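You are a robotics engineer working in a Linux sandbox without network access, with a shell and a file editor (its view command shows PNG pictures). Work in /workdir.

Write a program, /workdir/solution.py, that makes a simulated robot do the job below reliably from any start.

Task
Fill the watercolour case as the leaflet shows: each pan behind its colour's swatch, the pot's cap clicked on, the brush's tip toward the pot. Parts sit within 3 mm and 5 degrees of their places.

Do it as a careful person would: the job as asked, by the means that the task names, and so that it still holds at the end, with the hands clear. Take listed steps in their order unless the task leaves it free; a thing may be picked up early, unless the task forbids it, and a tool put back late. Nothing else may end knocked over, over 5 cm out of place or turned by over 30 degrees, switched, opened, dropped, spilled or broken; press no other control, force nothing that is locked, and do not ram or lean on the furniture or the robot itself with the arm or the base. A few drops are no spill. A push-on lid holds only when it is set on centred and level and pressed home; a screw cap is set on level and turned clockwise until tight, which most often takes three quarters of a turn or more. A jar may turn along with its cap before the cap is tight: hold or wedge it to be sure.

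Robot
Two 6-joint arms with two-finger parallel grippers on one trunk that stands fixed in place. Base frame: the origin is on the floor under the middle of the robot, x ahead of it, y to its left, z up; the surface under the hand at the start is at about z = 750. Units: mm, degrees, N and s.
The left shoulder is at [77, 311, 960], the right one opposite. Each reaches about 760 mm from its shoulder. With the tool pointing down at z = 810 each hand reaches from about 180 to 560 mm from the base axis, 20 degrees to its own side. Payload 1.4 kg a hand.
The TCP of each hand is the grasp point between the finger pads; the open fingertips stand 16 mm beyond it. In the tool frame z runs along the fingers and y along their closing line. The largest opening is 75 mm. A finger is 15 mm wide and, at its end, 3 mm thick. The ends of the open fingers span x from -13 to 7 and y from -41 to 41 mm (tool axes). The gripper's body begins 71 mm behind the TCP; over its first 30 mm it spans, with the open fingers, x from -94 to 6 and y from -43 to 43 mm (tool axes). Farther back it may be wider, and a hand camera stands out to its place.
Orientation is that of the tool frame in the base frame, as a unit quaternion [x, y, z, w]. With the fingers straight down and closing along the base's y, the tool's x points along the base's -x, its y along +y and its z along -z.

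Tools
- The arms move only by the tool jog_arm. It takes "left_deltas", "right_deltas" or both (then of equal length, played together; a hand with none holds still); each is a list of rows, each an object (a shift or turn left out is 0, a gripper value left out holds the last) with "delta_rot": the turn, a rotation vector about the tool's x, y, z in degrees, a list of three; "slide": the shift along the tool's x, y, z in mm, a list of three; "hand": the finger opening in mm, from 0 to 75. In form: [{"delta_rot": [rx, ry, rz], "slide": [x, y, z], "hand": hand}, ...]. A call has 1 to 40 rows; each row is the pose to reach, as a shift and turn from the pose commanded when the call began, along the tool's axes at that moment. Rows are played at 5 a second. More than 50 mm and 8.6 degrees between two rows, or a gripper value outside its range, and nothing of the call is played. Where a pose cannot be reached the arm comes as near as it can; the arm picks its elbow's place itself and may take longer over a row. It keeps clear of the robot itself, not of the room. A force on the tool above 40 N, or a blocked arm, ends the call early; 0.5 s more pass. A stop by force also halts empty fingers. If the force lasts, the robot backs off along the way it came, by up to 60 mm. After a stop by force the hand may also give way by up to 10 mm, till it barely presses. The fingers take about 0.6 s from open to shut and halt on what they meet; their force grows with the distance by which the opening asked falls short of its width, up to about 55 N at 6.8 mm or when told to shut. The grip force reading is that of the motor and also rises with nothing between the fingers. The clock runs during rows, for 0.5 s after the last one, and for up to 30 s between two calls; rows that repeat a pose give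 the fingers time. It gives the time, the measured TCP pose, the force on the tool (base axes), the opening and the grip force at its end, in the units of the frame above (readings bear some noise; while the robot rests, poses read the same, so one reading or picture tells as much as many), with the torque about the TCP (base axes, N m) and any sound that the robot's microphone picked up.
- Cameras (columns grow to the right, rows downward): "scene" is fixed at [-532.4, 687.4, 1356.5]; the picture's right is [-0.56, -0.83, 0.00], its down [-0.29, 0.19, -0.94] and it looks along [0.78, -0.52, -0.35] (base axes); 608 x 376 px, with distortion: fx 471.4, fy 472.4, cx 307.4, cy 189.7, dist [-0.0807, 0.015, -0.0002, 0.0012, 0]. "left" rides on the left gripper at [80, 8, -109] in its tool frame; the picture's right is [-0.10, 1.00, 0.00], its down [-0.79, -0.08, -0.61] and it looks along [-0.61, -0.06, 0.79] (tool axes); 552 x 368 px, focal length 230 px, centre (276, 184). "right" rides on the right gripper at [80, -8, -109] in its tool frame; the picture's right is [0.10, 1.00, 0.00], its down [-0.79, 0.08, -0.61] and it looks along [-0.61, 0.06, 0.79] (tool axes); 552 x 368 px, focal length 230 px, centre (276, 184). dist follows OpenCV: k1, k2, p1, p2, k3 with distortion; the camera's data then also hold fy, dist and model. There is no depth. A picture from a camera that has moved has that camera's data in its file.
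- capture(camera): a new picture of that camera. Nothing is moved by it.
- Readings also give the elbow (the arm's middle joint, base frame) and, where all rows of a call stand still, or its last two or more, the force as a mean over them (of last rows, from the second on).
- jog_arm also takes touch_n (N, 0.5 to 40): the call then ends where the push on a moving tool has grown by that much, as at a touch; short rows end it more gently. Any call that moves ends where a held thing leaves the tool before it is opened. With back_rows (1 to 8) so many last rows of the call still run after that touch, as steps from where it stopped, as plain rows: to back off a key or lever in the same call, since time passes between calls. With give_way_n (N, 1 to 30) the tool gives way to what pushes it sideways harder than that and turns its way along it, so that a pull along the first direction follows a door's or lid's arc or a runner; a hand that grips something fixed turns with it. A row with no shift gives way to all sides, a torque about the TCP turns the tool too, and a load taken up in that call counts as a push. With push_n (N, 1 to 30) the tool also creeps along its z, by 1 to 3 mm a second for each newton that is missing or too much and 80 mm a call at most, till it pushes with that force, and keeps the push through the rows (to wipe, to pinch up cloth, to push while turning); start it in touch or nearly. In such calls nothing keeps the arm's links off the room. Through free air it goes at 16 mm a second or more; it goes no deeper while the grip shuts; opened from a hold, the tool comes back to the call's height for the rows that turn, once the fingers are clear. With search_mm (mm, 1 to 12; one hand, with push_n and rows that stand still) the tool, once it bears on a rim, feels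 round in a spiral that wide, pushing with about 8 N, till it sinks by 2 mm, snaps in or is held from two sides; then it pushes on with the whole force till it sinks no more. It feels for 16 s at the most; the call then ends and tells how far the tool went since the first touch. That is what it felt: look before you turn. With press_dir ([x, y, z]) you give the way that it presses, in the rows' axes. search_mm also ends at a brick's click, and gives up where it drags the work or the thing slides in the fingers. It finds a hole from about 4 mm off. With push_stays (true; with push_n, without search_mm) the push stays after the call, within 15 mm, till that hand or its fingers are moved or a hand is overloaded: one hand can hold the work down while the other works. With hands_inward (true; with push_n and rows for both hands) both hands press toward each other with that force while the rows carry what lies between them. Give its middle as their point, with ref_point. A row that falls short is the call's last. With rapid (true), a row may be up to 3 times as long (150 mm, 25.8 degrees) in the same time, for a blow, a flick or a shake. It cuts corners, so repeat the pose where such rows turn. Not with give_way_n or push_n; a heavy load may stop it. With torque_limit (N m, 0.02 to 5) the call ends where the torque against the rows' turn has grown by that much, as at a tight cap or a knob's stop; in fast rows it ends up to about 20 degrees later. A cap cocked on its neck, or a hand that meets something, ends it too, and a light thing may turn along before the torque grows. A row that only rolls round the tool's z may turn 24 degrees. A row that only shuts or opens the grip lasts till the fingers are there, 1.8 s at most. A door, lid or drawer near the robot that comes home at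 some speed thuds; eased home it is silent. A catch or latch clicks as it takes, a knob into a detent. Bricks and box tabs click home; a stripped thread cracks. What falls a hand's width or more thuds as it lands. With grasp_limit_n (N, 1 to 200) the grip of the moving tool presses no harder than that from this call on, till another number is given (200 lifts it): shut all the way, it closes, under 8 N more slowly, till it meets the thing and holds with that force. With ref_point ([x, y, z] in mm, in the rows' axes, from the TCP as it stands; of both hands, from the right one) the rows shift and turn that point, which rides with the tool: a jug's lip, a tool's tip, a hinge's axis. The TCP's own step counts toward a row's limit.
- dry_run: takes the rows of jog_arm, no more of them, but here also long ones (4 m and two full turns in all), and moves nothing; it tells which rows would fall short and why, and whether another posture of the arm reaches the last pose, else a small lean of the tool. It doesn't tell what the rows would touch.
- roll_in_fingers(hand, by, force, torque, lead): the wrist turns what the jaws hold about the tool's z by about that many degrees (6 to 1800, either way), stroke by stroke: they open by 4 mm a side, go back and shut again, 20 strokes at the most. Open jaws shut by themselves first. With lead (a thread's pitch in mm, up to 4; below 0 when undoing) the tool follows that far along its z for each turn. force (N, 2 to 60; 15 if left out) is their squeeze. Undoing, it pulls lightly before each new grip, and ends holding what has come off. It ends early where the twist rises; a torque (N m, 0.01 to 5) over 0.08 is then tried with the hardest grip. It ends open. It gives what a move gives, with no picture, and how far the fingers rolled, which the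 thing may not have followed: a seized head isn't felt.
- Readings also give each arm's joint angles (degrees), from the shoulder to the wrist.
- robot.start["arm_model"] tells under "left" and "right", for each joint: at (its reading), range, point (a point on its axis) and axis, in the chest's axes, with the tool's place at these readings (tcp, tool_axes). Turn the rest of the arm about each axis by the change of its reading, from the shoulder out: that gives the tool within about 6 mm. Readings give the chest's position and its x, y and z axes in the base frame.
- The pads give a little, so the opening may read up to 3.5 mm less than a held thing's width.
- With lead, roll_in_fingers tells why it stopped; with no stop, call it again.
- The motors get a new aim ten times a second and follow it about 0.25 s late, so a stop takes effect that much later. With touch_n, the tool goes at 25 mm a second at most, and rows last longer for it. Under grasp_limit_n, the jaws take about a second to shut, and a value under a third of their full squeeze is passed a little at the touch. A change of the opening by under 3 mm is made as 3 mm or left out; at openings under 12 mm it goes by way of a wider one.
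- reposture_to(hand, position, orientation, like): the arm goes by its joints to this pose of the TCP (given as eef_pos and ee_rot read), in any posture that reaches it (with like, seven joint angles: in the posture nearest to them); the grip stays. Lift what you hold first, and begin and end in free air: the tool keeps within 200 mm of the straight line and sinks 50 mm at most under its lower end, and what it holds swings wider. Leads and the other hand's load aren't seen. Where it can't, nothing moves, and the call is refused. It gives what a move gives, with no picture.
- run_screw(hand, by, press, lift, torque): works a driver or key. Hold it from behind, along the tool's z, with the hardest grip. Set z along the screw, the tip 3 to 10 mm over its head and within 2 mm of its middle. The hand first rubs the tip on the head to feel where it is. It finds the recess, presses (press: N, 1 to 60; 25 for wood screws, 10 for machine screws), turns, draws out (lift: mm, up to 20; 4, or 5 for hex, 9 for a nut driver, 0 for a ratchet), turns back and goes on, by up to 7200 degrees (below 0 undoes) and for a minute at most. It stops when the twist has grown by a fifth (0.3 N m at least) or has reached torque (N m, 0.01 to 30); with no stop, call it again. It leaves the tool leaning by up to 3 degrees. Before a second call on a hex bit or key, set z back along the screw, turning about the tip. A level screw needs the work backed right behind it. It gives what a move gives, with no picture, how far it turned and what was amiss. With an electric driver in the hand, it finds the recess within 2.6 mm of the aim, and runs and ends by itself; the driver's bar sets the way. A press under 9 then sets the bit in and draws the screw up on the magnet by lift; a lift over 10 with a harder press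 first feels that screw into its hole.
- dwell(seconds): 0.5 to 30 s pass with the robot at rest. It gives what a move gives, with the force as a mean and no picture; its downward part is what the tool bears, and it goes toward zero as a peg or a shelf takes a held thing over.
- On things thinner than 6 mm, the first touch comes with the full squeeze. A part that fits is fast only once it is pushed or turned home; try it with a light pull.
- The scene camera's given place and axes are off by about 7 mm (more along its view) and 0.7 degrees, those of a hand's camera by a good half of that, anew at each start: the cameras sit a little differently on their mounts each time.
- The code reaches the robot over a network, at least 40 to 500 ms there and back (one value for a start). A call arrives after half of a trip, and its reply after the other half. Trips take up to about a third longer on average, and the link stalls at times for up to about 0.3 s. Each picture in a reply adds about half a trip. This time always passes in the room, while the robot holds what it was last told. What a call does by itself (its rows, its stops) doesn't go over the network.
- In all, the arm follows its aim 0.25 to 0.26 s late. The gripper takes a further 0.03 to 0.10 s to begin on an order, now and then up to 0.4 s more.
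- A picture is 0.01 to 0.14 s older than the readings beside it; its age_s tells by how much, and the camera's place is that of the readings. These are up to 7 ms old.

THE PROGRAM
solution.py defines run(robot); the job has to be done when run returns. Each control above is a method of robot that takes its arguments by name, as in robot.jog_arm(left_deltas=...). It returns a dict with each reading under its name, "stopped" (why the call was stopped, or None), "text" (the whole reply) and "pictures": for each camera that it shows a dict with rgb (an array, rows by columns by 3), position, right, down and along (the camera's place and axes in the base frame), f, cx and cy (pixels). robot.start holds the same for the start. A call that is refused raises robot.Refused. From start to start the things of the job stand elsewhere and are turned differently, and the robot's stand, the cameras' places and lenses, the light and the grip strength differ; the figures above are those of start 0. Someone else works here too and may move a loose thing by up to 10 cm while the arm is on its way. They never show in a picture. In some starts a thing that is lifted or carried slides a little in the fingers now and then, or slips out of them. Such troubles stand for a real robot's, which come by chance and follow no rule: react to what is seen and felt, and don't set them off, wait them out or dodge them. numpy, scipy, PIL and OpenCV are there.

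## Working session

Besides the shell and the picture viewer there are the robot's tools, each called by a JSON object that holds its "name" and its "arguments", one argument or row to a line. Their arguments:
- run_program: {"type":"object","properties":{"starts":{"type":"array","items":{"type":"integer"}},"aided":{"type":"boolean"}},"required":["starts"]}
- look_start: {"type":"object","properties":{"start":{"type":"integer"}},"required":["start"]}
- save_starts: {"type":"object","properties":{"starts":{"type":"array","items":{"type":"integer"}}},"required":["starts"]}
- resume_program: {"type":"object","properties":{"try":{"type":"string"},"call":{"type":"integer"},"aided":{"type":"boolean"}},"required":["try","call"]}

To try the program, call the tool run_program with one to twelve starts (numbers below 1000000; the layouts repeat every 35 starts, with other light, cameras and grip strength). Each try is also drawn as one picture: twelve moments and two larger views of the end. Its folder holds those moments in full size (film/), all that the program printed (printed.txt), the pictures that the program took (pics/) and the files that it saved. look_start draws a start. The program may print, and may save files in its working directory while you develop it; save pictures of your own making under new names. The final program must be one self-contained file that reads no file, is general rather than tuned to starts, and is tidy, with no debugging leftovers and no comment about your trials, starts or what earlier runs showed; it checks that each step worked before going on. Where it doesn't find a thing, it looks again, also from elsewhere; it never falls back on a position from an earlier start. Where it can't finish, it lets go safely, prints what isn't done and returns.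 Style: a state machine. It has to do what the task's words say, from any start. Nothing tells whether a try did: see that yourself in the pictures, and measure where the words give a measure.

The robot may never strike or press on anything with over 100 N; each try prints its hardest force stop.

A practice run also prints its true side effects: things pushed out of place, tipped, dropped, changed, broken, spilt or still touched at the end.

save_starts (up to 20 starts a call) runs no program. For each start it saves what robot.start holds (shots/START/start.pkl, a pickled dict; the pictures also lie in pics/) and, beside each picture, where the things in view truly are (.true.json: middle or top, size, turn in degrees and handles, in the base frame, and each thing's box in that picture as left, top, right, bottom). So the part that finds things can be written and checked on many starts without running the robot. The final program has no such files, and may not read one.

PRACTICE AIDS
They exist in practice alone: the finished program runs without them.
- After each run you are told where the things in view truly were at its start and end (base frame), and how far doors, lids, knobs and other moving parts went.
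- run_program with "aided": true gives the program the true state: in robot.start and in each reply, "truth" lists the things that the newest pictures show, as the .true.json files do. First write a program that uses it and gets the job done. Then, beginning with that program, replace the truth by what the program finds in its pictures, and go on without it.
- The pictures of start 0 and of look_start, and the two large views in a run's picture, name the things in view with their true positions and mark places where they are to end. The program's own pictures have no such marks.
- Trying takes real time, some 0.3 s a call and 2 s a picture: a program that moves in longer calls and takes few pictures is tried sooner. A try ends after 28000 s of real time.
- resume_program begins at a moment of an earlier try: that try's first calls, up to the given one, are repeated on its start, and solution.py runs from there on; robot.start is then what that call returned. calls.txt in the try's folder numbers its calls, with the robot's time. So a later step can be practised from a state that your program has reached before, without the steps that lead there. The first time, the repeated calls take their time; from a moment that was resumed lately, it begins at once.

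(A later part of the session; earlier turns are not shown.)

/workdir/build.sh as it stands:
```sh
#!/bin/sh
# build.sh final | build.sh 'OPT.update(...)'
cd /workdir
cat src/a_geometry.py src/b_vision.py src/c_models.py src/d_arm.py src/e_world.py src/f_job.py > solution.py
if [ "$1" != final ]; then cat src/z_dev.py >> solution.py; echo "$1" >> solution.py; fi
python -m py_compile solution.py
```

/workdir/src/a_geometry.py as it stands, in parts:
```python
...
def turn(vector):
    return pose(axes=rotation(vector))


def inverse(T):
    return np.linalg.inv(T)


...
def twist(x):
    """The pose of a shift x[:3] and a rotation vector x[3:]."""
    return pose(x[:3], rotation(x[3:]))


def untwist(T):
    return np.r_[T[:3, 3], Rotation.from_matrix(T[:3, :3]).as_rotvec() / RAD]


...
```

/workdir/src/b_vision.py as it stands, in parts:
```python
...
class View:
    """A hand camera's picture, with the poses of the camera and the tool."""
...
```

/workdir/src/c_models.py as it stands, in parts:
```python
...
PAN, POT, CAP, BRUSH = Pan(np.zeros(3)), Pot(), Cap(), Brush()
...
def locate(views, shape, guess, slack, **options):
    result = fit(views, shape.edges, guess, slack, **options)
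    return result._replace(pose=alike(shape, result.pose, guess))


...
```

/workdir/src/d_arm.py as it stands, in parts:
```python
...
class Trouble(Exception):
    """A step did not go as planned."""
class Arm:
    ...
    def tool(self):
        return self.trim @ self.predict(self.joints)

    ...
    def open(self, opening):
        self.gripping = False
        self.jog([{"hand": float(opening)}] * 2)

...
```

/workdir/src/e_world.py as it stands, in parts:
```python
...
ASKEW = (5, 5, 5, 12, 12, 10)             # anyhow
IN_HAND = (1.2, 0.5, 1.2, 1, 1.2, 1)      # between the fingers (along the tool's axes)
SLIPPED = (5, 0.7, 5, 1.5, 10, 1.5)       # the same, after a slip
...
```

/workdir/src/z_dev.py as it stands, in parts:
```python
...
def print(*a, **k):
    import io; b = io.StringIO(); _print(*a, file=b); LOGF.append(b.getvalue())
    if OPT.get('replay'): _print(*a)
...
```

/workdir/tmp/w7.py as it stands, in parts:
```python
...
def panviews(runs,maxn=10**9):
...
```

```bash
cd /workdir && cat src/e_world.py
```

```text
# ---------------------------------------------------------------- what is known of the scene

Place = namedtuple("Place", "name shape seat")
PLACES = [Place(name + " pan", PANS[name], pose(SWATCHES[name] + POCKET_FROM_SWATCH)) for name in PAINTS] + [
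    Place("water pot", POT, pose(RING)),
    Place("pot cap", CAP, pose(RING + Z * 36)),
    Place("brush", BRUSH, pose(BRUSH_SEAT, rotation(Z * -90)))]
PAN_PLACES, (POT_PLACE, CAP_PLACE, BRUSH_PLACE) = PLACES[:-3], PLACES[-3:]

# How far a part may be from a guess of its pose, if it lies ...
LYING = (10, 10, 0.6, 0.3, 0.3, 10)       # on a known level
ABOUT_LYING = (10, 10, 2, 1, 1, 10)       # the same, seen from a pose that is less well known
SEATED = (2, 2, 0.3, 0.3, 0.3, 3)         # in its place
UPRIGHT = (10, 10, 10, 0.5, 0.5, 10)      # on any level
ASKEW = (5, 5, 5, 12, 12, 10)             # anyhow
IN_HAND = (1.2, 0.5, 1.2, 1, 1.2, 1)      # between the fingers (along the tool's axes)
SLIPPED = (5, 0.7, 5, 1.5, 10, 1.5)       # the same, after a slip


class Thing:
    def __init__(self, shape, T):
        self.shape, self.pose = shape, T
        self.place = None                 # where it is seated
        self.sightings, self.colours = 0, []

    def is_like(self, shape):
        return type(self.shape) is type(shape)


def paint_colour(view, T):
    """A pan's paint as a share of its white rim's brightness; None if no even paint shows."""
    grid = apply(T, list(itertools.product(np.linspace(-14, 14, 9), np.linspace(-8, 8, 5), [PAN.face])))
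    grid = grid[view.shows(grid, view.hand(), 0)]
    if len(grid) < 10:
        return None
    paint = view.sample(view.project(grid)[None])[0]
    across = [(x, side * y, PAN.face)
              for x in np.linspace(-16, 16, 9) for side in (1, -1) for y in np.linspace(11.5, 14, 6)]
    rim = view.sample(view.project(apply(T, across)).reshape(-1, 6, 2)).max(axis=1)
    white = np.percentile(rim.mean(axis=1), 70)
    middle = np.median(paint, axis=0)
    even = np.percentile(np.abs(paint - middle).max(axis=1), 90) < 0.15 * white
    return middle / white if even else None


def colour_costs(colours):
    """How badly a pan's colour samples go with each paint. Glare adds white to a sample."""
    paints, costs = np.array(list(PAINTS.values())) / 225, []
    for colour in colours:
        glare = np.linspace(0, 0.8, 17)[:, None, None]
        misses = colour - (paints + glare * (1 - paints))
        brightness = misses.mean(axis=2)
        hue = np.square(misses - brightness[..., None]).sum(axis=2)
        costs.append(np.log1p((hue / 0.06 ** 2 + (brightness / 0.12) ** 2 + 4 * glare[..., 0]).min(axis=0) / 2))
    return np.mean(costs, axis=0)


def painted(view, shape, T):
    """The shape, for a pan in the paint that shows at that pose; None if there is no such paint."""
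    if not isinstance(shape, Pan):
        return shape
    colour = paint_colour(view, T)
    return None if colour is None else PAN_PLACES[colour_costs([colour]).argmin()].shape


class World:
    def __init__(self):
        self.case = self.ground = None
        self.things = []
        self.stands = []
        self.held, self.hold = None, None     # the part in the fingers, and its pose in the tool's frame

    def height(self, level):
        return self.case[2, 3] + level

    def over_case(self, T, margin=0):
        x, y, _ = apply(inverse(self.case), T[:3, 3])
        return abs(x) < CASE_X + margin and abs(y) < CASE_Y + margin

    def seated(self, place):
        return next((thing for thing in self.things if thing.place is place), None)

    def parts(self, skip=None):
        return [(thing.pose, thing.shape.solid) for thing in self.things if thing not in (skip, self.held)]

    def obstacles(self, skip=None):
        return ([(self.ground, solid) for solid in GROUND] + self.stands + self.parts(skip)
                + [(self.case, solid) for solid in [CASE_FLOOR] + CASE_FRAME + CASE_FITTINGS])

    def screens(self, thing):
        """What may hide a part in the case from a camera."""
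        return lambda view: view.hand() + self.parts(thing) + [(self.case, solid) for solid in CASE_FITTINGS]

    def spare_poses(self, thing, place):
        """Free spots for a part on the table before the mat, where both arms reach."""
        front = min(apply(self.ground, X * MAT_FRONT)[0], apply(self.case, CASE_FLOOR.corners)[:, 0].min() - 30)
        level = self.height(TABLE + thing.shape.lies_at[0])
        poses = [pose((front - back, y, level), place.seat[:3, :3])
                 for back in (32, 75) for y in (0, 70, -70, 140, -140)]
        return [T for T in poses if all(solid.clearance(apply(inverse(P) @ T, thing.shape.solid.skin)).min() > 22
                                        for P, solid in self.parts(thing))]

    def clearance(self, tool, opening, skip):
        points = apply(tool, hand_points(opening))
        points = points[points[:, 2] < self.height(70)]
        return min(solid.clearance(apply(inverse(T), points)).min(initial=50) for T, solid in self.obstacles(skip))

    def headroom(self, tool):
        """By how much the hand and its load have to rise to pass over all things."""
        if self.case is None:
            return 0
        points, rise = apply(tool, hand_points(45)), 0
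        if self.held:
            points = np.vstack([points, apply(tool @ self.hold, self.held.shape.solid.skin)])
        for T, solid in self.obstacles():
            local, top = apply(inverse(T), points)[:, :2], apply(T, solid.corners)[:, 2].max()
            low, high = solid.corners[:, :2].min(axis=0) - 10, solid.corners[:, :2].max(axis=0) + 10
            rise = (top + 6 - points[((local > low) & (local < high)).all(axis=1), 2]).max(initial=rise)
        return rise

    # ---- the case

    def fit_case(self, view, guess, slack):
        shift = guess @ inverse(guess if self.case is None else self.case)
        pans = [(inverse(self.case) @ thing.pose, thing.shape) for thing in self.things
                if thing.place and thing.is_like(PAN)]
        screens = [(guess, solid) for solid in CASE_FITTINGS] + [(shift @ T, solid) for T, solid in self.parts()]
        if self.held:
            screens.append((view.tool @ self.hold, self.held.shape.solid))

        def edges(view, eye):
            return np.vstack([case_edges(eye)] + [moved(T, pan.top_edges(apply(inverse(T), eye), 3, 0.5))
                                                  for T, pan in pans])

        return fit([view], edges, guess, slack, 12, (5, 4, 3, 2, 1.5), view.tool, lambda view: view.hand() + screens)

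    def track_case(self, view):
        """Fits the case near where it is expected."""
        results = []
        for depth, roll in ((0, 0), (3, 0), (-3, 0), (0, 1), (0, -1)):
            nudge = view.camera @ twist((0, 0, depth, 0, 0, roll)) @ inverse(view.camera)
            results.append(self.fit_case(view, nudge @ self.case, (2.5, 2.5, 2.5, 0.6, 0.6, 0.6)))
            if not 0 < results[-1].quality < 0.8:
                break
        return max(results, key=lambda result: result.quality)

    def seek_case(self, view):
        """Fits the case wherever its colours show, be they swatches or seated pans."""
        guess = guess_case(view)
        if guess is None or tilt(guess) > 15:
            return None
        results = [self.fit_case(view, guess @ pose(shift), (30, 30, 30, 5, 5, 5))
                   for shift in (np.zeros(3), -POCKET_FROM_SWATCH - PAN.height * Z)]
        return max(results, key=lambda result: result.quality)

    def anchor(self, arm, view):
        """Corrects the view's and the arm's pose by the case; tells whether enough of it shows."""
        result = self.track_case(view) if arm.practised else None
        if result is None or result.quality < 0.66:
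            result = self.seek_case(view)
            if result is None or result.quality < 0.66 or result.support < 0.2:
                return False
            if self.case is None:
                self.case = self.ground = levelled(result.pose)
            elif arm.practised and (np.abs(gap(self.case, result.pose))[[0, 1, 5]] > (8, 8, 2.5)).any():
                self.shift_case(levelled(result.pose, self.height(0)))
        elif result.support < (0.04 if self.held else 0.1):
            return False
        view.tool = self.case @ inverse(result.pose) @ view.tool
        arm.sighted(view.tool, exact=result.support > 0.3)
        return True

    def shift_case(self, case):
        for thing in self.things:
            if thing.place:
                thing.pose = case @ inverse(self.case) @ thing.pose
        self.case = case

    # ---- the parts

    def settle(self, view, shape, guess, search=0):
        """Fits a loose part: on the mat or the table if its size agrees with that, else anyhow."""
        free = locate([view], shape, guess, UPRIGHT, search=search)
        if free.quality < 0.3:
            return free
        askew = locate([view], shape, free.pose, ASKEW)
        if self.over_case(free.pose, 5):
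            return askew
        heights = np.array([self.height(level + lift) for level in (MAT, TABLE) for lift in shape.lies_at])
        height = heights[np.abs(heights - free.pose[2, 3]).argmin()]
        face = view.project(apply(free.pose, Z * shape.face))[None]
        guess = levelled(pose(view.on_plane(face, height + shape.face)[0], free.pose[:3, :3]), height)
        level = locate([view], shape, guess, LYING if view.anchored else ABOUT_LYING, reaches=(3, 2, 1.5))
        return level if level.score > askew.score - 0.1 else askew

    def notice(self, view, shapes=(PAN, POT, CAP, BRUSH), anywhere=False):
        """Takes in the loose parts that a picture shows: upright ones beside the case, or all."""
        for kind in shapes:
            level = MAT + kind.lies_at[-1]
            seeds = [(painted(view, kind, seed), seed) for height in (level, level + 20)[:1 + anywhere]
                     for outline in outlines(view, kind, self.height(height + kind.face))
                     if distance(outline, view.camera) < 380 and (anywhere or not self.over_case(outline))
                     for seed in kind.seeds(outline)]
            results = [(shape, self.settle(view, shape, seed)) for shape, seed in seeds if shape]
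            taken = []
            for shape, result in sorted(results, key=lambda found: -found[1].support):
                lying = tilt(result.pose) < 3 and result.pose[2, 3] < self.height(level + 4)
                if (result.quality > shape.least_quality and result.support > 0.6 and (lying or anywhere)
                        and all(distance(result.pose, T) > 18 for T in taken)):
                    taken.append(result.pose)
                    self.record(view, shape, result.pose)

    def record(self, view, shape, T):
        colours = [paint_colour(view, T)] if isinstance(shape, Pan) else []
        if colours and colours[0] is None:
            return
        thing = next((t for t in self.things if t.is_like(shape) and distance(t.pose, T) < 18), None)
        if thing is None:
            thing = Thing(shape, T)
            self.things.append(thing)
        if not thing.place:
            thing.pose = alike(shape, T, thing.pose)
            thing.sightings += 1
            thing.colours += colours
        if shape is BRUSH and T[2, 3] > self.height(MAT + 12) and not self.over_case(T) and not self.stands:
            self.stands = [(T, solid) for solid in BRUSH.stands]

    def thing_for(self, place):
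        """The loose part that belongs in a place, if it is known."""
        loose = [thing for thing in self.things if thing.is_like(place.shape) and not thing.place]
        if not isinstance(place.shape, Pan) or not loose:
            return max(loose, key=lambda thing: thing.sightings, default=None)
        empty = [k for k, other in enumerate(PAN_PLACES) if not self.seated(other)]
        costs = np.transpose([colour_costs(thing.colours)[empty] for thing in loose])
        _, choices = linear_sum_assignment(np.c_[costs, np.full((len(empty),) * 2, 2.0)])
        choice = choices[[PAN_PLACES[k].name for k in empty].index(place.name)]
        return loose[choice] if choice < len(loose) else None
```

```bash
cd /workdir && cat src/f_job.py
```

```text
# ---------------------------------------------------------------- the job

class State(enum.Enum):
    SURVEY = enum.auto()      # calibrate the arms, find the case and the parts
    CHOOSE = enum.auto()      # take up the leaflet's next step
    SEARCH = enum.auto()      # look for a part whose place is not known
    PLAN = enum.auto()        # choose arm, grip and destination
    PICK = enum.auto()
    SET_ASIDE = enum.auto()   # lay the part on the table, for another grip or the other arm
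    PUT = enum.auto()         # steer the part into its place
    CHECK = enum.auto()       # see that it sits there
    PRESS = enum.auto()       # click the cap on
    REVIEW = enum.auto()      # see that all parts still sit in their places
    RECOVER = enum.auto()
    FINISH = enum.auto()
    DONE = enum.auto()


Plan = namedtuple("Plan", "cost arm grip opening pick_stance put_stance spare")

HOVER = 27                    # height of a carried part above the case's floor
BACK_OFF = pose(-Z * 45)
MOST_TRIES, MOST_TROUBLES, MOST_REVIEWS = 12, 30, 3


def within(miss, limits):
    return (np.abs(miss) < limits).all()


class Job:
    def __init__(self, robot):
        self.arms = [Arm(robot, "left"), Arm(robot, "right")]
        self.world = World()
        self.place = self.thing = self.way = self.first_hold = None
        self.last_seen = {}
        self.tries, self.troubles, self.reviews = Counter(), 0, 0

    def run(self):
        state = State.SURVEY
        while state is not State.DONE:
            state = self.step(state)
        missing = [place.name for place in PLACES if not self.world.seated(place)]
        print("Not done: " + ", ".join(missing) if missing else "The case is filled.")

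    def step(self, state):
        try:
            return getattr(self, state.name.lower())()
        except Trouble as trouble:
            print(f"{state.name.lower()}: {trouble}")
            self.troubles += 1
            if state is State.FINISH:
                return State.DONE
            return State.RECOVER if self.troubles < MOST_TROUBLES else State.FINISH

    # ---- looking and moving

    def look(self):
        view = self.arm.capture()
        view.anchored = self.world.anchor(self.arm, view)
        return view

    def travel(self, T, opening=None):
        held = self.world.held
        self.arm.travel(T, self.world.headroom, 25 if held else 45, None if held else opening)

    def park(self):
        arm = self.arm
        if not arm.parked:
            self.travel(pose(arm.points[0] * (X + Y) + (230, arm.side * 90, 950)) @ leaning(0))
            arm.parked = True

    def use(self, arm):
        if arm is not self.arm:
            self.park()
            self.arm = arm

    def nearest_arm(self, point):
        return min(self.arms, key=lambda arm: np.linalg.norm(arm.points[1] - point))

    def aim(self, point, away, bearing):
        """Points the hand at a spot, from that far and about that way. Tells whether it could."""
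        for swing, pitch in sorted(itertools.product((0, -20, 20, -40, 40), (10, 18, 26, 34, 42)),
                                   key=lambda option: abs(option[0]) + option[1]):
            T = pose(point) @ turn(Z * (bearing + swing)) @ leaning(pitch) @ pose(-Z * away)
            if self.arm.solve(T)[1] > 3:
                self.travel(T, 75)
                return True
        return False

    def find_case(self):
        """Looks about until the case shows, and gives that view."""
        arm = self.arm
        spots = [(x, arm.side * y, 760) for x, y in ((500, 20), (480, 180), (400, 0), (580, 120), (460, -120))]
        for spot in ([] if self.world.case is None else [self.world.case[:3, 3]]) + spots:
            if self.aim(spot, 160, -arm.side * 15):
                if not arm.measured:
                    arm.measure_mount()
                view = self.look() if arm.measured else None
                if view and view.anchored:
                    return view
        return None

    # ---- finding things

    def survey(self):
        for arm in self.arms:
            self.use(arm)
            view = self.find_case()
            if not view:
                print("the case is not to be seen")
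                return State.FINISH
            arm.cast = arm.cast * colour_cast(view, self.world.case)
            for x, y, away, bearing in ((-30, 60, 110, -45), (-20, 90, 100, 10), (-45, 240, 150, -35),
                                        (-40, 270, 130, 35), (70, 250, 120, 0)):
                if self.aim(apply(self.world.case, (x, arm.side * y, 0)), away, arm.side * bearing):
                    view = self.look()
                    if view.anchored or arm.practised:
                        self.world.notice(view)
        return State.CHOOSE

    def choose(self):
        world = self.world
        for place in PLACES:
            ready = place is not CAP_PLACE or world.seated(POT_PLACE)
            if ready and not world.seated(place) and self.tries[place.name] < MOST_TRIES:
                self.place, self.thing = place, world.thing_for(place)
                self.tries[place.name] += 1
                if not self.thing:
                    return State.SEARCH
                self.thing.shape = place.shape
                return State.PLAN
        return State.REVIEW

    def lose(self, T):
        """Forgets the part, which is to be sought around a pose."""
        self.last_seen[self.place.name] = T[:3, 3] * (X + Y) + Z * self.world.height(0)
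        self.world.things.remove(self.thing)

    def search(self):
        world, name = self.world, self.place.name
        spots = [apply(world.case, (x, y, 0)) for y in (300, 150, 0, -150, -300) for x in (-110, 60)]
        if name in self.last_seen:
            last = self.last_seen[name]
            spots = [last, last] + sorted(spots, key=lambda spot: np.linalg.norm(spot - last))
        for count, spot in enumerate(spots, self.tries[name]):
            self.use(self.nearest_arm(spot))
            if self.aim(spot, 125, self.arm.side * (25 if count % 2 else -25)):
                view = self.look()
                world.notice(view)
                if not world.thing_for(self.place):
                    world.notice(view, [self.place.shape], anywhere=True)
                if world.thing_for(self.place):
                    return State.CHOOSE
        self.tries[name] += 3
        return State.CHOOSE

    # ---- planning

    def destination(self):
        """The part's pose in its place."""
        world = self.world
        if self.place is CAP_PLACE:
            return raised(levelled(world.seated(POT_PLACE).pose, world.height(0)), self.place.seat[2, 3])
        return world.case @ self.place.seat

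    def stance(self, arm, T, grip, opening):
        """The cost and the turn of the part at pose T with which an arm best has that grip on it."""
        options = []
        for stance in self.thing.shape.symmetries:
            tool = T @ stance @ grip.pose
            spare = arm.solve(tool)[1]
            if spare > 2:
                spare = min(spare, arm.solve(raised(tool, max(15, self.world.height(HOVER) - T[2, 3])))[1],
                            arm.solve(tool @ BACK_OFF)[1])
            if spare > 2:
                room = self.world.clearance(tool, opening, self.thing)
                if room > -1.5:
                    lean = 180 - tilt(tool)
                    options.append((max(0, 9 - spare) / 4 + max(0, 3 - room) / 2 + lean / 60, stance))
        return min(options, key=lambda option: option[0], default=None)

    def best_plan(self, source, spare=None):
        """The best way to take the part from a pose to its place, or to a spare spot."""
        shape, plans = self.thing.shape, []
        grips = [grip for grip in shape.grips() if spare is not None or grip.width == shape.width]
        for arm, grip in itertools.product(self.arms, grips):
            put = self.stance(arm, self.destination() if spare is None else spare, grip, grip.width)
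            for play in (14, 8, 3) if put else ():
                pick = self.stance(arm, source, grip, grip.width + play)
                if pick:
                    cost = grip.cost + pick[0] + put[0] + (14 - play) / 8
                    plans.append(Plan(cost, arm, grip, grip.width + play, pick[1], put[1], spare))
        return min(plans, key=lambda plan: plan.cost, default=None)

    def plan(self):
        self.way = self.best_plan(self.thing.pose)
        for spare in self.world.spare_poses(self.thing, self.place)[:4]:
            if not self.way and self.best_plan(spare):
                self.way = self.best_plan(self.thing.pose, spare)
        if self.way:
            return State.PICK
        print(f"no way to take the {self.place.name}")
        self.lose(self.thing.pose)
        self.tries[self.place.name] += 2
        return State.CHOOSE

    # ---- picking

    def grasp_pose(self):
        return self.thing.pose @ self.way.pick_stance @ self.way.grip.pose

    def relocate(self, view):
        """Measures the part where it was last seen. Tells whether it is still there."""
        result = self.world.settle(view, self.thing.shape, self.thing.pose, search=12)
        if result.quality < 0.6 or result.support < 0.3:
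            return False
        self.thing.pose = result.pose
        return True

    def pick(self):
        thing, plan, world = self.thing, self.way, self.world
        self.use(plan.arm)
        arm = self.arm
        self.travel(self.grasp_pose() @ BACK_OFF, max(plan.opening, 50))
        view = self.look()
        world.notice(view)
        if not self.relocate(view):
            self.lose(thing.pose)
            return State.CHOOSE
        if (world.thing_for(self.place) is not thing or arm.solve(self.grasp_pose())[1] < 0
                or world.clearance(self.grasp_pose(), plan.opening, thing) < -3):
            return State.CHOOSE
        arm.move(self.grasp_pose() @ pose(-Z * 16), 20, plan.opening)
        for gain in (1, 0.7, 0.7, 0):
            if not self.relocate(self.look()):
                raise Trouble("the part has gone")
            miss = untwist(inverse(arm.tool) @ self.grasp_pose())
            if not gain or within(miss, (2, 1.5, 1.5, 2, 3, 2)):
                break
            arm.move(arm.tool @ twist(gain * miss))
        arm.shut(thing.shape.squeeze)
        if not self.grips():
            raise Trouble("the fingers did not close on the part")
        world.held, world.hold = thing, inverse(arm.tool) @ thing.pose @ plan.pick_stance
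        world.hold[1, 3] = 0
        self.first_hold, arm.heard_snap = world.hold, False
        self.measure_hold(self.look())
        arm.lift(max(15, world.height(HOVER) - thing.pose[2, 3]))
        return State.PUT if plan.spare is None else State.SET_ASIDE

    def grips(self):
        return abs(self.arm.opening - self.way.grip.width + 1) < 4

    def measure_hold(self, view):
        """Measures how the part sits in the fingers, in which it may slide and swing."""
        def attempt(swing, slack, search):
            guess = view.tool @ turn(Y * swing) @ self.first_hold
            return locate([view], shape, guess, slack, search=search, pivot=view.tool, screens=screens)

        shape = self.thing.shape
        screens = View.hand if shape is BRUSH else lambda view: []
        firm = attempt(0, IN_HAND, 0)
        slipped = max((attempt(swing, SLIPPED, 16) for swing in (0, 8, -8, 18, -18)), key=lambda result: result.score)
        best = slipped if slipped.score > firm.score + 0.06 else firm
        if best.quality < 0.5:
            raise Trouble("the part does not show between the fingers")
        self.world.hold = inverse(view.tool) @ best.pose
        if best is slipped:
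            self.first_hold = self.world.hold

    # ---- putting

    def let_go(self):
        arm, world = self.arm, self.world
        self.thing.pose = arm.tool @ world.hold @ inverse(self.way.put_stance)
        world.held = None
        arm.open(arm.opening + (3.2 if self.thing.is_like(PAN) else 7))
        arm.lift(18, 6)
        arm.move(arm.tool @ pose(-Z * 20), 20, max(50, self.way.grip.width + 20))

    def set_aside(self):
        arm, world, thing, plan = self.arm, self.world, self.thing, self.way
        spots = [] if plan.spare is None else [plan.spare]
        for spot in spots + world.spare_poses(thing, self.place) + [thing.pose]:
            put = self.stance(arm, spot, plan.grip, plan.grip.width)
            if put:
                break
        self.way = plan._replace(put_stance=put[1] if put else plan.pick_stance)
        tool = spot @ self.way.put_stance @ plan.grip.pose
        lowest = [apply(T, thing.shape.solid.corners)[:, 2].min()
                  for T in (spot, alike(thing.shape, tool @ world.hold, spot))]
        tool = raised(tool, lowest[0] - lowest[1] - 0.5)
        self.travel(raised(tool, 25))
        self.look()
        arm.move(tool, 6)
        self.let_go()
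        self.relocate(self.look())
        return State.CHOOSE

    def miss(self, goal):
        """How the held part is seen to be off a pose."""
        view = self.look()
        if not view.anchored:
            raise Trouble("the case is not where it was")
        self.measure_hold(view)
        return gap(goal, self.arm.tool @ self.world.hold)

    def steer(self, goal):
        """Brings the held part to a pose in free air, by sight."""
        target, tolerance = goal, np.array([0.7, 0.7, 2.4, 2, 2, 1.2])
        for _ in range(5):
            self.arm.move(target @ inverse(self.world.hold), 8)
            miss = self.miss(goal)
            if within(miss, tolerance):
                return
            target = nudged(goal, miss * np.where(np.abs(miss) < tolerance / 2, 1, 0.3))

    def put(self):
        world, shape = self.world, self.thing.shape
        goal, case = self.destination() @ self.way.put_stance, world.case
        above = raised(goal, max(shape.rim + 10, world.height(HOVER) - goal[2, 3]))
        self.travel(above @ inverse(world.hold))
        self.miss(above)
        if world.case is not case:
            return State.RECOVER
        aim = goal
        for _ in range(4):
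            if not self.holds_as_planned():
                raise Trouble("the part has slipped in the fingers")
            self.steer(raised(aim, shape.rim + 3))
            for _ in range(2):
                self.arm.move(raised(aim, 0.8) @ inverse(world.hold), 5)
                miss = self.miss(goal)
                if within(miss, (2.5, 2.5, 3, 4, 4, 3)) or self.arm.heard_snap:
                    self.let_go()
                    return State.PRESS if shape is CAP else State.CHECK
                if np.hypot(*miss[3:5]) > 3 or miss[2] > shape.rim - 2:
                    break
            # The side that has caught stands higher. A cap has to go toward it, other parts away from it.
            high_side = np.cross(Z, miss[3:]) / max(np.hypot(*miss[3:5]), 4)
            aim = pose(high_side * (0.5 if shape is CAP else -1)) @ aim
        raise Trouble("the part does not go in")

    def holds_as_planned(self):
        return within(untwist(self.way.grip.pose @ self.world.hold), (12, 5, 7, 8, 15, 8))

    def sits(self, thing, place, views):
        """Measures a part as if it sat in its place, and as if it lay askew. Tells whether it sits there."""
        def attempt(guess, slack):
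            return locate(views, thing.shape, guess, slack, search=8, screens=self.world.screens(thing))

        seat = alike(thing.shape, self.world.case @ place.seat, thing.pose)
        guesses = [thing.pose] + [raised(seat, 2.5) @ turn(7 * axis) for axis in (X, -X, Y, -Y)]
        seated = attempt(seat, SEATED)
        askew = max((attempt(guess, ASKEW) for guess in guesses), key=lambda result: result.score)
        best = askew if askew.score > seated.score + 0.06 else seated
        if best.quality < 0.65 or best.support < 0.25:
            return False
        thing.pose = best.pose
        return within(gap(seat, alike(thing.shape, best.pose, seat)), (2.2, 2.2, 2, 3, 3, 3.5))

    def confirm(self, thing, place, views):
        """Tells whether a part sits in its place, looking from more sides if it does not seem to."""
        views = [view for view in views if view.anchored]
        if views and self.sits(thing, place, views):
            return True
        spot, views = apply(self.world.case, place.seat[:3, 3]), []
        self.use(self.nearest_arm(spot))
        for bearing in (-30, 15):
            if self.aim(spot, 80, self.arm.side * bearing):
                views = [view for view in views + [self.look()] if view.anchored]
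                if views and self.sits(thing, place, views):
                    return True
        return False

    def check(self):
        if self.confirm(self.thing, self.place, [self.look()]):
            self.thing.place = self.place
        return State.CHOOSE

    def press(self):
        arm, cap = self.arm, self.thing
        if not self.relocate(self.look()):
            return State.CHOOSE
        miss = gap(self.destination(), alike(CAP, cap.pose, self.destination()))
        if not arm.heard_snap and within(miss, (3, 3, 4.5, 6, 6, 180)):
            top = pose(apply(self.destination(), Z * (CAP.height + 2)))
            tools = (top @ turn(Z * yaw) @ leaning(pitch) @ pose((-FINGER_FRONT, 0, -FINGERTIP[2]))
                     for pitch in range(6, 40, 2) for yaw in (0, 15, -15, 30, -30, 45, -45))
            tool = next((T for T in tools if min(arm.solve(T)[1], arm.solve(raised(T, 20))[1]) > 3), None)
            if tool is None:
                raise Trouble("the cap is out of reach")
            self.travel(raised(tool, 20), 0)
            self.look()
            arm.move(raised(tool, 3))
            for force in (8, 14, 20, 25, 30, 38):
                arm.push_down(force)
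                if arm.heard_snap or np.hypot(*gap(tool, arm.tool)[:2]) > 7:
                    break
            arm.lift(30)
            arm.move(arm.tool @ pose(-Z * 20), 20, 60)
        return State.CHECK if arm.heard_snap else State.CHOOSE

    # ---- ending

    def review(self):
        world, views = self.world, []
        for arm in sorted(self.arms, key=lambda arm: arm is not self.arm):
            self.use(arm)
            if self.aim(apply(world.case, (15, arm.side * 50, 0)), 120, -arm.side * 10):
                views.append(self.look())
        hidden = POT_PLACE if world.seated(CAP_PLACE) else None
        amiss = [thing for thing in world.things
                 if thing.place and thing.place is not hidden and not self.confirm(thing, thing.place, views)]
        for thing in amiss:
            thing.place = None
        self.reviews += 1
        return State.CHOOSE if amiss and self.reviews < MOST_REVIEWS else State.FINISH

    def recover(self):
        arm, world = self.arm, self.world
        if world.held and not self.grips():
            self.lose(arm.tool @ world.hold)
            world.held = None
        if not world.held and arm.gripping:
            arm.open(min(75, arm.opening + 4))
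        arm.lift(30)
        if not all(arm.measured for arm in self.arms):
            return State.SURVEY
        if not world.held:
            return State.CHOOSE
        self.tries[self.place.name] += 1
        if self.way.spare is None and self.holds_as_planned() and self.tries[self.place.name] % 3 and self.find_case():
            put = self.stance(arm, self.destination(), self.way.grip, self.way.grip.width)
            if put:
                self.way = self.way._replace(put_stance=put[1])
                return State.PUT
        return State.SET_ASIDE

    def finish(self):
        if self.world.held:
            self.set_aside()
        self.park()
        return State.DONE


def run(robot):
    Job(robot).run()
```

```bash
cd /workdir && cat src/z_dev.py lib.py pic.py tmp/x1.py; ls runs tmp | head -80
```

```text
# ======================= development only =======================
import pickle, sys, time, traceback
np.set_printoptions(precision=2, suppress=True, linewidth=220)
_print = print; LOGF = []
def print(*a, **k):
    import io; b = io.StringIO(); _print(*a, file=b); LOGF.append(b.getvalue())
    if OPT.get('replay'): _print(*a)
class Rec:
    def __init__(s, r): s.r, s.start, s.log, s.n, s.clock = r, r.start, [], 0, 0; s.Refused = r.Refused
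    def jog_arm(s, **k):
        o = s.r.jog_arm(**k); s.n += 1; s.clock = o.get('clock')
        s.log.append(('jog', k, {a: b for a, b in o.items() if a != 'pictures'}))
        ex = [l for l in o['text'].split('\n') if l and not l.startswith(('stops so far', 'left_', 'right_', 'clock', 'chest', 'left joints', 'right joints'))]
        if ex or o['stopped']: print(' ! #%d t=%s' % (s.n, o['clock']), ex)
        return o
    def capture(s, **k):
        o = s.r.capture(**k); s.n += 1; p = dict(o['pictures'][k['camera']]); p['rgb'] = cv2.imencode('.png', p['rgb'])[1]
        s.log.append(('cap', k, dict(pic=p, truth=o.get('truth')))); s.truth = o.get('truth')
        return o
R_ = None; FITS = []; OPT = {}
def C_(j, T): return untwist(inverse(j.world.case) @ T) if j.world.case is not None else untwist(T)
def wrap(cls, name, after):
    f = getattr(cls, name)
    def g(self, *a, **k):
        o = f(self, *a, **k); after(self, o, *a, **k); return o
    setattr(cls, name, g)
_fit = fit
def fit(views, edges_from, guess, *a, **k):
    o = _fit(views, edges_from, guess, *a, **k); FITS.append((R_.n, edges_from, o)); return o
_step = Job.step
def step(self, state):
    t = time.process_time()
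    if state.name not in ('CHOOSE', 'PLAN'): print('==', state.name, self.place and self.place.name, '#%d' % R_.n, 't', R_.clock)
    o = _step(self, state)
    if state.name == 'SURVEY':
        for a in self.arms: print(a.name, 'err', a.error, 'n', len(a.sightings), 'mount', untwist(inverse(camera_mount(a.side)) @ a.mount))
        for p in PLACES:
            th = self.world.thing_for(p); print('  ', p.name, th and '%s n%d c%.2f' % (C_(self, th.pose)[[0, 1, 2, 5]].round(1), th.sightings, th.is_like(PAN) and colour_costs(th.colours)[PLACES.index(p)]))
        print('   things', len(self.world.things))
        if OPT.get('survey'): return State.DONE
    if state.name == 'PLAN' and self.way:
        w = self.way; print('== PLAN', self.place.name, w.arm.name, 'cost %.1f' % w.cost, 'pitch %.0f' % (180 - tilt(w.grip.pose)), 'open', w.opening, 'SPARE' * (w.spare is not None), *([w.grip.pose[0, 3].round(), untwist(w.pick_stance)[3], untwist(w.put_stance)[3]] if self.place is BRUSH_PLACE else []), 'cpu %.1f' % (time.process_time() - t))
    return o
Job.step = step
_anchor = World.anchor
def anchor(self, arm, view):
    t = view.tool; n = len(FITS); c = self.case; o = _anchor(self, arm, view); f = max((f[2] for f in FITS[n:]), key=lambda f: f.quality, default=None)
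    view.n = R_.n; view.note = '#%d %s' % (R_.n, ('A%.1f q%.2f s%.2f' % (distance(t, view.tool), f.quality, f.support) if o else 'none' + (' q%.2f s%.2f' % (f.quality, f.support) if f else '')))
    if c is not None and c is not self.case: print(' ! case shifted', gap(c, self.case))
    if OPT.get('state') in ('survey', 'search', 'recover', 'review'): print('  ', view.note)
    OPT['view'] = view; return o
World.anchor = anchor
_s2 = Job.step
def step2(self, state): OPT['state'] = state.name.lower(); return _s2(self, state)
Job.step = step2
wrap(Arm, 'measure_mount', lambda s, o: print('   mount q%.2f' % FITS[-1][2].quality))
_settle = World.settle
def settle(self, *a, **k):
    n = len(FITS); o = _settle(self, *a, **k); OPT['free'] = FITS[n][2]; return o
World.settle = settle
def V_(a, n=1): return '[' + ' '.join('%.*f' % (n, x + 0) for x in np.round(a, n)) + ']'
def E_(s, T, name):
    """estimate minus truth, case frame"""
    tr = R_.truth or []; key = {'brush': 'mop brush'}.get(name, name.replace(' pan', ' paint pan'))
    c = [x for x in tr if 'case' in x['name']]; t = [x for x in tr if x['name'] == key]
    if c: OPT['tc'] = c[0]
    if not t or 'tc' not in OPT: return ''
    c, t = OPT['tc'], t[0]; C = pose((*c['centre'][:2], 768.6), rotation(Z * (c['yaw'] + 90)))
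    return 'err' + V_(apply(inverse(s.world.case) @ T, Z * (0 if name == 'brush' else t['size'][2] / 2)) - apply(inverse(C), t['centre'])) + (' TILT%d' % t['tilt'] if t['tilt'] > 1 else '')
def F_(T):
    f = next((f[2] for f in FITS[::-1][:12] if distance(f[2].pose, T) < 1e-6), FITS[-1][2]); return 'q%.2f/%.2f' % (f.quality, f.score)
wrap(Job, 'relocate', lambda s, o, v: print('  ', v.note, 'reloc' if o else 'RELOC FAILED', V_(C_(s, s.thing.pose)[[0, 1, 2, 5]]), 't%.0f' % tilt(s.thing.pose), F_(s.thing.pose), 'fz%.1f' % C_(s, OPT['free'].pose)[2], *(['miss', V_(untwist(inverse(s.arm.tool) @ s.grasp_pose())[:3])] if OPT['state'] == 'pick' else []), E_(s, s.thing.pose, s.place.name)))
wrap(Job, 'measure_hold', lambda s, o, v: print('  ', v.note, 'SLIP' if s.first_hold is s.world.hold else 'hold', V_(untwist(inverse(s.way.grip.pose @ s.world.hold))[[0, 2, 4]]), F_(v.tool @ s.world.hold), *(['at', V_(gap(s.destination() @ s.way.put_stance, v.tool @ s.world.hold))] if OPT['state'] == 'put' else ['w', s.arm.opening]), E_(s, v.tool @ s.world.hold, s.place.name)))
def sits_(s, o, th, p, vs):
    if not (o and OPT['state'] == 'review'): print('  ', vs[-1].note, 'sits' if o else 'SITS NOT', p.name, V_(untwist(inverse(s.world.case @ p.seat) @ alike(th.shape, th.pose, s.world.case @ p.seat))), F_(th.pose), 'seated %.2f' % FITS[-6][2].score, 'askew %.2f' % max(f[2].score for f in FITS[-5:]), E_(s, th.pose, p.name))
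wrap(Job, 'sits', sits_)
wrap(Arm, 'push_down', lambda s, o, f: print('   push', f, V_(s.tool[:3, 3]), 'lean %.0f' % (180 - tilt(s.tool)), R_.log[-1][2][s.name + '_force']))
def run(robot):
    global R_
    R_ = Rec(robot); job = None
    try:
        job = OPT['job'] = Job(R_)
        for p in PLACES:
            if OPT.get('only') and not any(k in p.name for k in OPT['only']): job.tries[p.name] = 99
        job.run()
    except Exception: print(traceback.format_exc()); _print(traceback.format_exc()[-600:])
    finally:
        print('calls', R_.n, 'pics', sum(l[0] == 'cap' for l in R_.log), 'cpu %.0f' % time.process_time(), 'troubles', job.troubles)
        if not OPT.get('replay'):
            pickle.dump((robot.start, R_.log), open('rec.pkl', 'wb')); pickle.dump(VIEWS, open('views.pkl', 'wb')); open('log.txt', 'w').write(''.join(LOGF)); _print(LOGF[-2][:150] + LOGF[-1], end='')
VIEWS = []
_look = Job.look
def look(self):
    v = _look(self); w = self.world
    VIEWS.append(dict(n=R_.n, tool=v.tool, mount=v.mount, opening=v.opening, state=OPT['state'], place=self.place and self.place.name, hold=w.hold if w.held else None, case=w.case, anchored=v.anchored,
                      thing=self.thing and self.thing.pose, things=[(next((k for k in PANS if PANS[k] is t.shape), type(t.shape).__name__), t.pose, t.place and t.place.name) for t in w.things], stands=[T for T, _ in w.stands]))
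    return v
Job.look = look
# exec this: current src + load(run) -> {n: View with .d}, draw(), sheet()
import os,sys,pickle,time,glob
exec(''.join(open('/workdir/src/'+f).read() for f in sorted(os.listdir('/workdir/src')) if f.endswith('.py') and f[0]!='z'))
np.set_printoptions(precision=2,suppress=True,linewidth=220)
SH=dict(Pan=PAN,Pot=POT,Cap=CAP,Brush=BRUSH,**PANS)
def load(run,keep=lambda d:True):
    start,LOG=pickle.load(open(f'/workdir/runs/{run}/rec.pkl','rb')); out={}
    casts={}
    for d in pickle.load(open(f'/workdir/runs/{run}/views.pkl','rb')):
        cam=LOG[d['n']-1][1]['camera']; first=d['anchored'] and cam not in casts
        if not keep(d) and not first: continue
        p=dict(LOG[d['n']-1][2]['pic']); p['rgb']=cv2.imdecode(p['rgb'],1)
        if first:
            v=View(p,np.ones(3),d['tool'],d['mount'],d['opening']); casts[cam]=colour_cast(v,d['case']); v.run=run; v.d=d; v.truth=LOG[d['n']-1][2]['truth']; true_pose(v,'brush')
        if not keep(d): continue
        v=View(p,casts.get(cam,np.ones(3)),d['tool'],d['mount'],d['opening']); v.rgb=p['rgb']; v.cam=cam; v.d=d; v.run=run; v.n=d['n']; v.truth=LOG[d['n']-1][2]['truth']; v.anchored=d['anchored']; out[d['n']]=v
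    return out
def world_of(v):
    w=World(); w.case=w.ground=v.d['case']
    for k,T,p in v.d['things']:
        t=Thing(SH[k],T); t.place=next((q for q in PLACES if q.name==p),None); w.things.append(t); t.shape=t.place.shape if t.place else t.shape
        if v.d['hold'] is not None and np.allclose(T,v.d['thing']): w.held,w.hold=t,v.d['hold']
    return w
def draw(v,items,crop=(190,70,370,250),sc=2.8,screens=lambda v:[],label=''):
    im=cv2.resize(np.ascontiguousarray(v.rgb[:,:,::-1]),None,fx=sc,fy=sc,interpolation=cv2.INTER_CUBIC)
    for T,ef in items:
        E=moved(T,ef(v,apply(inverse(T),v.camera[:3,3]))); E=E[v.shows(E[:,:3],screens(v))]
        if not len(E): continue
        n,t,s=v.match(E,1.5); uv=v.project(E[:,:3]); ok=(s>0)&(np.abs(((uv-t)*n).sum(1))<0.7)
        for q,g,e in zip(uv,ok,E): cv2.circle(im,tuple(np.round(((q+0.5)*sc-0.5)*4).astype(int)),4,(0,200,0) if g else (0,0,255) if e[13] else (255,0,0),-1,cv2.LINE_AA,2)
    x0,y0=[int(a*sc) for a in crop[:2]]; im=im[y0:y0+round((crop[3]-crop[1])*sc),x0:x0+round((crop[2]-crop[0])*sc)].copy(); cv2.putText(im,'%s %d %s'%(v.run[9:],v.n,label),(5,22),0,0.6,(0,0,255),2); return im
def sheet(ims,nc=3):
    ims=list(ims)
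    while len(ims)%nc: ims.append(ims[0]*0)
    cv2.imwrite('/workdir/tmp/a.png',np.vstack([np.hstack(ims[i:i+nc]) for i in range(0,len(ims),nc)]))
def true_pose(v,name):
    """True pose in the world frame of the view (None if not listed or tilted)."""
    key={'brush':'mop brush'}.get(name,name.replace(' pan',' paint pan'))
    t=[x for x in v.truth or [] if x['name']==key]; c=[x for x in v.truth or [] if 'case' in x['name']]
    if c: CASES[v.run]=c[0]
    if not t or t[0]['tilt']>2 or v.run not in CASES: return None
    c,t=CASES[v.run],t[0]; C=pose((*c['centre'][:2],768.6),rotation(Z*(c['yaw']+90)))
    h=0 if name=='brush' else t['size'][2]/2
    return v.d['case']@inverse(C)@pose(np.array(t['centre'])-Z*h,rotation(Z*(t['yaw']+90)))
CASES={}
# pic.py run n1 n2 ... : raw pictures by call number; env CROP, SC, NC
import sys,os,pickle,cv2,numpy as np
start,LOG=pickle.load(open(f'/workdir/runs/{sys.argv[1]}/rec.pkl','rb')); ims=[]; sc=float(os.environ.get('SC',1))
for n in map(int,sys.argv[2:]):
    while LOG[n-1][0]!='cap': n+=1
    im=np.ascontiguousarray(cv2.imdecode(LOG[n-1][2]['pic']['rgb'],1)[:,:,::-1])
    if os.environ.get('CROP'): x0,y0,x1,y1=map(int,os.environ['CROP'].split(',')); im=im[y0:y1,x0:x1]
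    im=cv2.resize(im,None,fx=sc,fy=sc,interpolation=cv2.INTER_CUBIC); cv2.putText(im,str(n),(5,22),0,0.7,(0,0,255),2); ims.append(im)
nc=min(len(ims),int(os.environ.get('NC',3)))
while len(ims)%nc: ims.append(ims[0]*0)
cv2.imwrite('/workdir/tmp/a.png',np.vstack([np.hstack(ims[i:i+nc]) for i in range(0,len(ims),nc)]))
exec(open('/workdir/tmp/w7.py').read().split("if __name__")[0])
# relocation and hold robustness with the new model
class J(Job):
    def __init__(s): pass
rng=np.random.default_rng(0)
VS=panviews(('011_start0','011_start27'),660)
bad=0;E=[]
for v in VS:
    if v.held or not v.d['state']=='pick': continue
    w=world_of(v); fs=[]
    for k in range(3):
        G=pose(rng.normal(size=3)*(2,2,.7))@v.T@turn(Z*rng.normal()*2)
        f=w.settle(v,v.shape,G,12); fs.append(f)
    e=np.array([untwist(inverse(v.T)@f.pose) for f in fs]); E.append(e[0])
    if e.std(0)[:3].max()>0.4 or min(f.quality for f in fs)<.75 or max(tilt(f.pose) for f in fs)>2.5: print(v.run,v.n,v.d['place'],v.anchored,e[:,[0,1,2,4]].round(1).tolist(),[round(f.quality,2) for f in fs])
print(len(E),np.std(E,0))
n=0
for v in VS:
    if not(v.held and v.anchored): continue
    j=J(); j.world=world_of(v); j.thing=Thing(v.shape,v.T); j.first_hold=inverse(v.tool)@v.T; n+=1
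    j.measure_hold(v); e=untwist(inverse(v.T)@v.tool@j.world.hold)
    if j.first_hold is j.world.hold or abs(e[0])>1.8: print('hold',v.run,v.n,v.d['place'],j.first_hold is j.world.hold,e.round(1))
    # a slip of 3 mm / 5 degrees must be found
    good=j.world.hold; j.first_hold=twist((3*rng.choice((-1,1)),0,2*rng.normal(),0,5*rng.normal(),0))@good; j.measure_hold(v); e=untwist(inverse(good)@j.world.hold)
    if np.abs(e[:3]).max()>1.5: print('  slip missed',v.run,v.n,v.d['place'],j.first_hold is j.world.hold,e.round(1))
print(n)
runs:
002_start1
004_start0
005_start8
006_start0
006_start22
006_start4
007_start0
007_start4
008_start4
009_start0
009_start27
009_start4
010_start0
010_start27
010_start4
011_start0
011_start27

tmp:
a.png
b.png
cams0.pkl
col.py
dims.py
fing.pkl
fingdata.pkl
jogs.py
o.py
ov.py
t1.py
t2.py
t3.py
t4.py
u1.py
u2.py
u3.py
v1.py
v2.py
v3.py
v4.py
views.pkl
w1.py
w2.py
w3.py
w4.py
w5.py
w6.py
w7.py
w8.py
x1.py
```

```bash
cd /workdir && cat tmp/w7.py | head -40; cat > tmp/x2.py <<'EOF'
exec(open('/workdir/tmp/w7.py').read().split("if __name__")[0])
VS=[v for v in panviews(('011_start0','011_start27'),660) if v.held and v.anchored]
def run(variant):
    rng=np.random.default_rng(0); E=[]; t=time.process_time()
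    for v in VS:
        sc=lambda view:[]
        good=locate([v],v.shape,v.T,IN_HAND,pivot=v.tool,screens=sc); G=inverse(v.tool)@good.pose
        for k in range(2):
            first=twist((3*rng.normal(),0,2*rng.normal(),0,6*rng.normal(),0))@G if k else G
            def attempt(guess,slack,search,**o): return locate([v],v.shape,guess,slack,search=search,pivot=v.tool,screens=sc,**o)
            firm=attempt(v.tool@first,IN_HAND,0)
            sl=variant(attempt,v.tool,first)
            best=sl if sl.score>firm.score+0.06 else firm
            E.append(np.r_[k,untwist(inverse(good.pose)@best.pose),best is sl,best.score-good.score])
    E=np.array(E); 
    for k in (0,1):
        e=E[E[:,0]==k]; print(' k',k,'n',len(e),'slipflag',int(e[:,7].sum()),'>1.5mm',(np.abs(e[:,1:4]).max(1)>1.5).sum(),'>3mm',(np.abs(e[:,1:4]).max(1)>3).sum(),'>4deg',(np.abs(e[:,5])>4).sum(),'>10deg',(np.abs(e[:,5])>10).sum(),'lower score',(e[:,8]<-0.03).sum(),'rms',np.sqrt((e[:,1:7]**2).mean(0)))
    print(' t',(time.process_time()-t)/len(E))
def v0(a,tool,first): return max((a(tool@turn(Y*s)@first,SLIPPED,16) for s in (0,8,-8,18,-18)),key=lambda r:r.score)
def v1(a,tool,first):
    b=v0(a,tool,first)
    return max([b]+[a(tool@turn(Y*s)@inverse(tool)@b.pose,SLIPPED,6) for s in (0,4,-4)],key=lambda r:r.score)
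def v2(a,tool,first):
    rs=[a(tool@twist((0,0,z,0,s,0))@first,SLIPPED,16) for s in (0,8,-8,18,-18) for z in (0,4,-4)]
    return max(rs,key=lambda r:r.score)
def v3(a,tool,first):
    return max((a(tool@turn(Y*s)@first,SLIPPED,16,reaches=(6,4,3,2,2,1.5)) for s in (0,6,-6,12,-12,20,-20)),key=lambda r:r.score)
for f in sys.argv[1:]: print(f); run(globals()[f])
EOF
export OMP_NUM_THREADS=1; (timeout 550 python tmp/x2.py v0 v1 > tmp/o1.txt 2>&1 &  timeout 550 python tmp/x2.py v3 v2 > tmp/o2.txt 2>&1; wait); cat tmp/o1.txt tmp/o2.txt
```

```text
exec(open('/workdir/lib.py').read())
import collections,warnings; warnings.simplefilter('ignore')
def panviews(runs,maxn=10**9):
    VS=[]
    for run in runs:
        for n,v in load(run,lambda d:d['n']<maxn and d['state'] in('pick','put') and 'pan' in d['place']).items():
            T=true_pose(v,v.d['place'])
            if T is None or distance(T,v.camera)>215: continue
            if apply(inverse(T),v.camera[:3,3])[0]>0: T=T@turn(Z*180)
            v.T=T; v.shape=PANS[v.d['place'][:-4]]; v.held=v.d['hold'] is not None; VS.append(v)
    return VS
if __name__=='__main__':
  VS=[v for v in panviews(('011_start0','011_start27'),660) if v.anchored]
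  for rl,px,bx in ((17.3,18.85,20.1),(17.3,19,20),(17,18.85,20),(17.6,18.85,20),(17.3,18.7,20),(17.3,18.85,19.5)):
    Pan.rim_level=rl; Pan.paint[0]=px; Pan.body[0]=bx; R=[]
    for v in VS:
        f=locate([v],v.shape,v.T,(8,.7,8,1.5,10,1.5),search=4,pivot=v.tool,screens=lambda v:[] if v.held else v.hand())
        e=untwist(inverse(v.T)@f.pose); eye=apply(inverse(v.T),v.camera[:3,3])
        R.append((v.held,np.degrees(np.arctan2(eye[2]-18,-eye[0])),e[0],e[2],e[4],f.quality,f.score))
    R=np.array(R); print(rl,px,bx)
    for h in (0,1):
        for lo,hi in((0,33),(33,90)):
            m=(R[:,0]==h)&(R[:,1]>lo)&(R[:,1]<=hi); print('  ',h,lo,m.sum(),'x z swing q score',np.median(R[m,2:],0),'sd',R[m,2:5].std(0),'min q',np.percentile(R[m,5],(0,10)))
v0
 k 0 n 109 slipflag 2 >1.5mm 2 >3mm 1 >4deg 1 >10deg 0 lower score 0 rms [0.48 0.06 0.29 0.15 0.6  0.11]
 k 1 n 109 slipflag 80 >1.5mm 22 >3mm 4 >4deg 14 >10deg 0 lower score 15 rms [1.39 0.1  0.89 0.23 2.44 0.21]
 t 0.08708088761926605
v1
 k 0 n 109 slipflag 4 >1.5mm 2 >3mm 1 >4deg 1 >10deg 0 lower score 0 rms [0.51 0.06 0.32 0.16 0.72 0.12]
 k 1 n 109 slipflag 82 >1.5mm 19 >3mm 1 >4deg 9 >10deg 0 lower score 10 rms [0.96 0.12 0.85 0.32 1.88 0.22]
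 t 0.11122628432110092
v3
 k 0 n 109 slipflag 2 >1.5mm 1 >3mm 1 >4deg 0 >10deg 0 lower score 0 rms [0.46 0.06 0.25 0.15 0.26 0.12]
 k 1 n 109 slipflag 81 >1.5mm 15 >3mm 3 >4deg 10 >10deg 1 lower score 12 rms [1.21 0.1  1.1  0.26 3.06 0.21]
 t 0.1304390898944954
v2
 k 0 n 109 slipflag 2 >1.5mm 2 >3mm 1 >4deg 1 >10deg 0 lower score 0 rms [0.5  0.06 0.29 0.15 0.6  0.11]
 k 1 n 109 slipflag 82 >1.5mm 16 >3mm 2 >4deg 9 >10deg 1 lower score 9 rms [1.11 0.1  1.1  0.22 3.04 0.22]
 t 0.18712987213761467
```

```bash
cd /workdir && python - <<'EOF'
import re
p='src/f_job.py'; s=open(p).read()
old=s[s.index("        def attempt(swing, slack, search):"):s.index("        if best.quality < 0.5:\n            raise Trouble(\"the part does not show")]
new='''        def attempt(hold, swing, slack, search):
            return locate([view], shape, view.tool @ turn(Y * swing) @ hold, slack, search=search,
                          reaches=(6, 4, 3, 2, 2)[not search:], pivot=view.tool, screens=screens)

        shape = self.thing.shape
        screens = View.hand if shape is BRUSH else lambda view: []
        firm = attempt(self.first_hold, 0, IN_HAND, 0)
        rough = best_fit(attempt(self.first_hold, swing, SLIPPED, 16) for swing in (0, 7, -7, 16, -16))
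        slipped = best_fit([rough] + [attempt(inverse(view.tool) @ rough.pose, swing, SLIPPED, 6) for swing in (4, -4)])
        best = slipped if slipped.score > firm.score + 0.06 else firm
'''
s=s.replace(old,new)
s=s.replace("askew = max((attempt(guess, ASKEW) for guess in guesses), key=lambda result: result.score)","askew = best_fit(attempt(guess, ASKEW) for guess in guesses)")
open(p,'w').write(s)
p='src/b_vision.py'; s=open(p).read()
s+='''

def best_fit(results):
    return max(results, key=lambda result: result.score)
'''
open(p,'w').write(s)
EOF
./build.sh pass && echo ok
```

```text
ok
```

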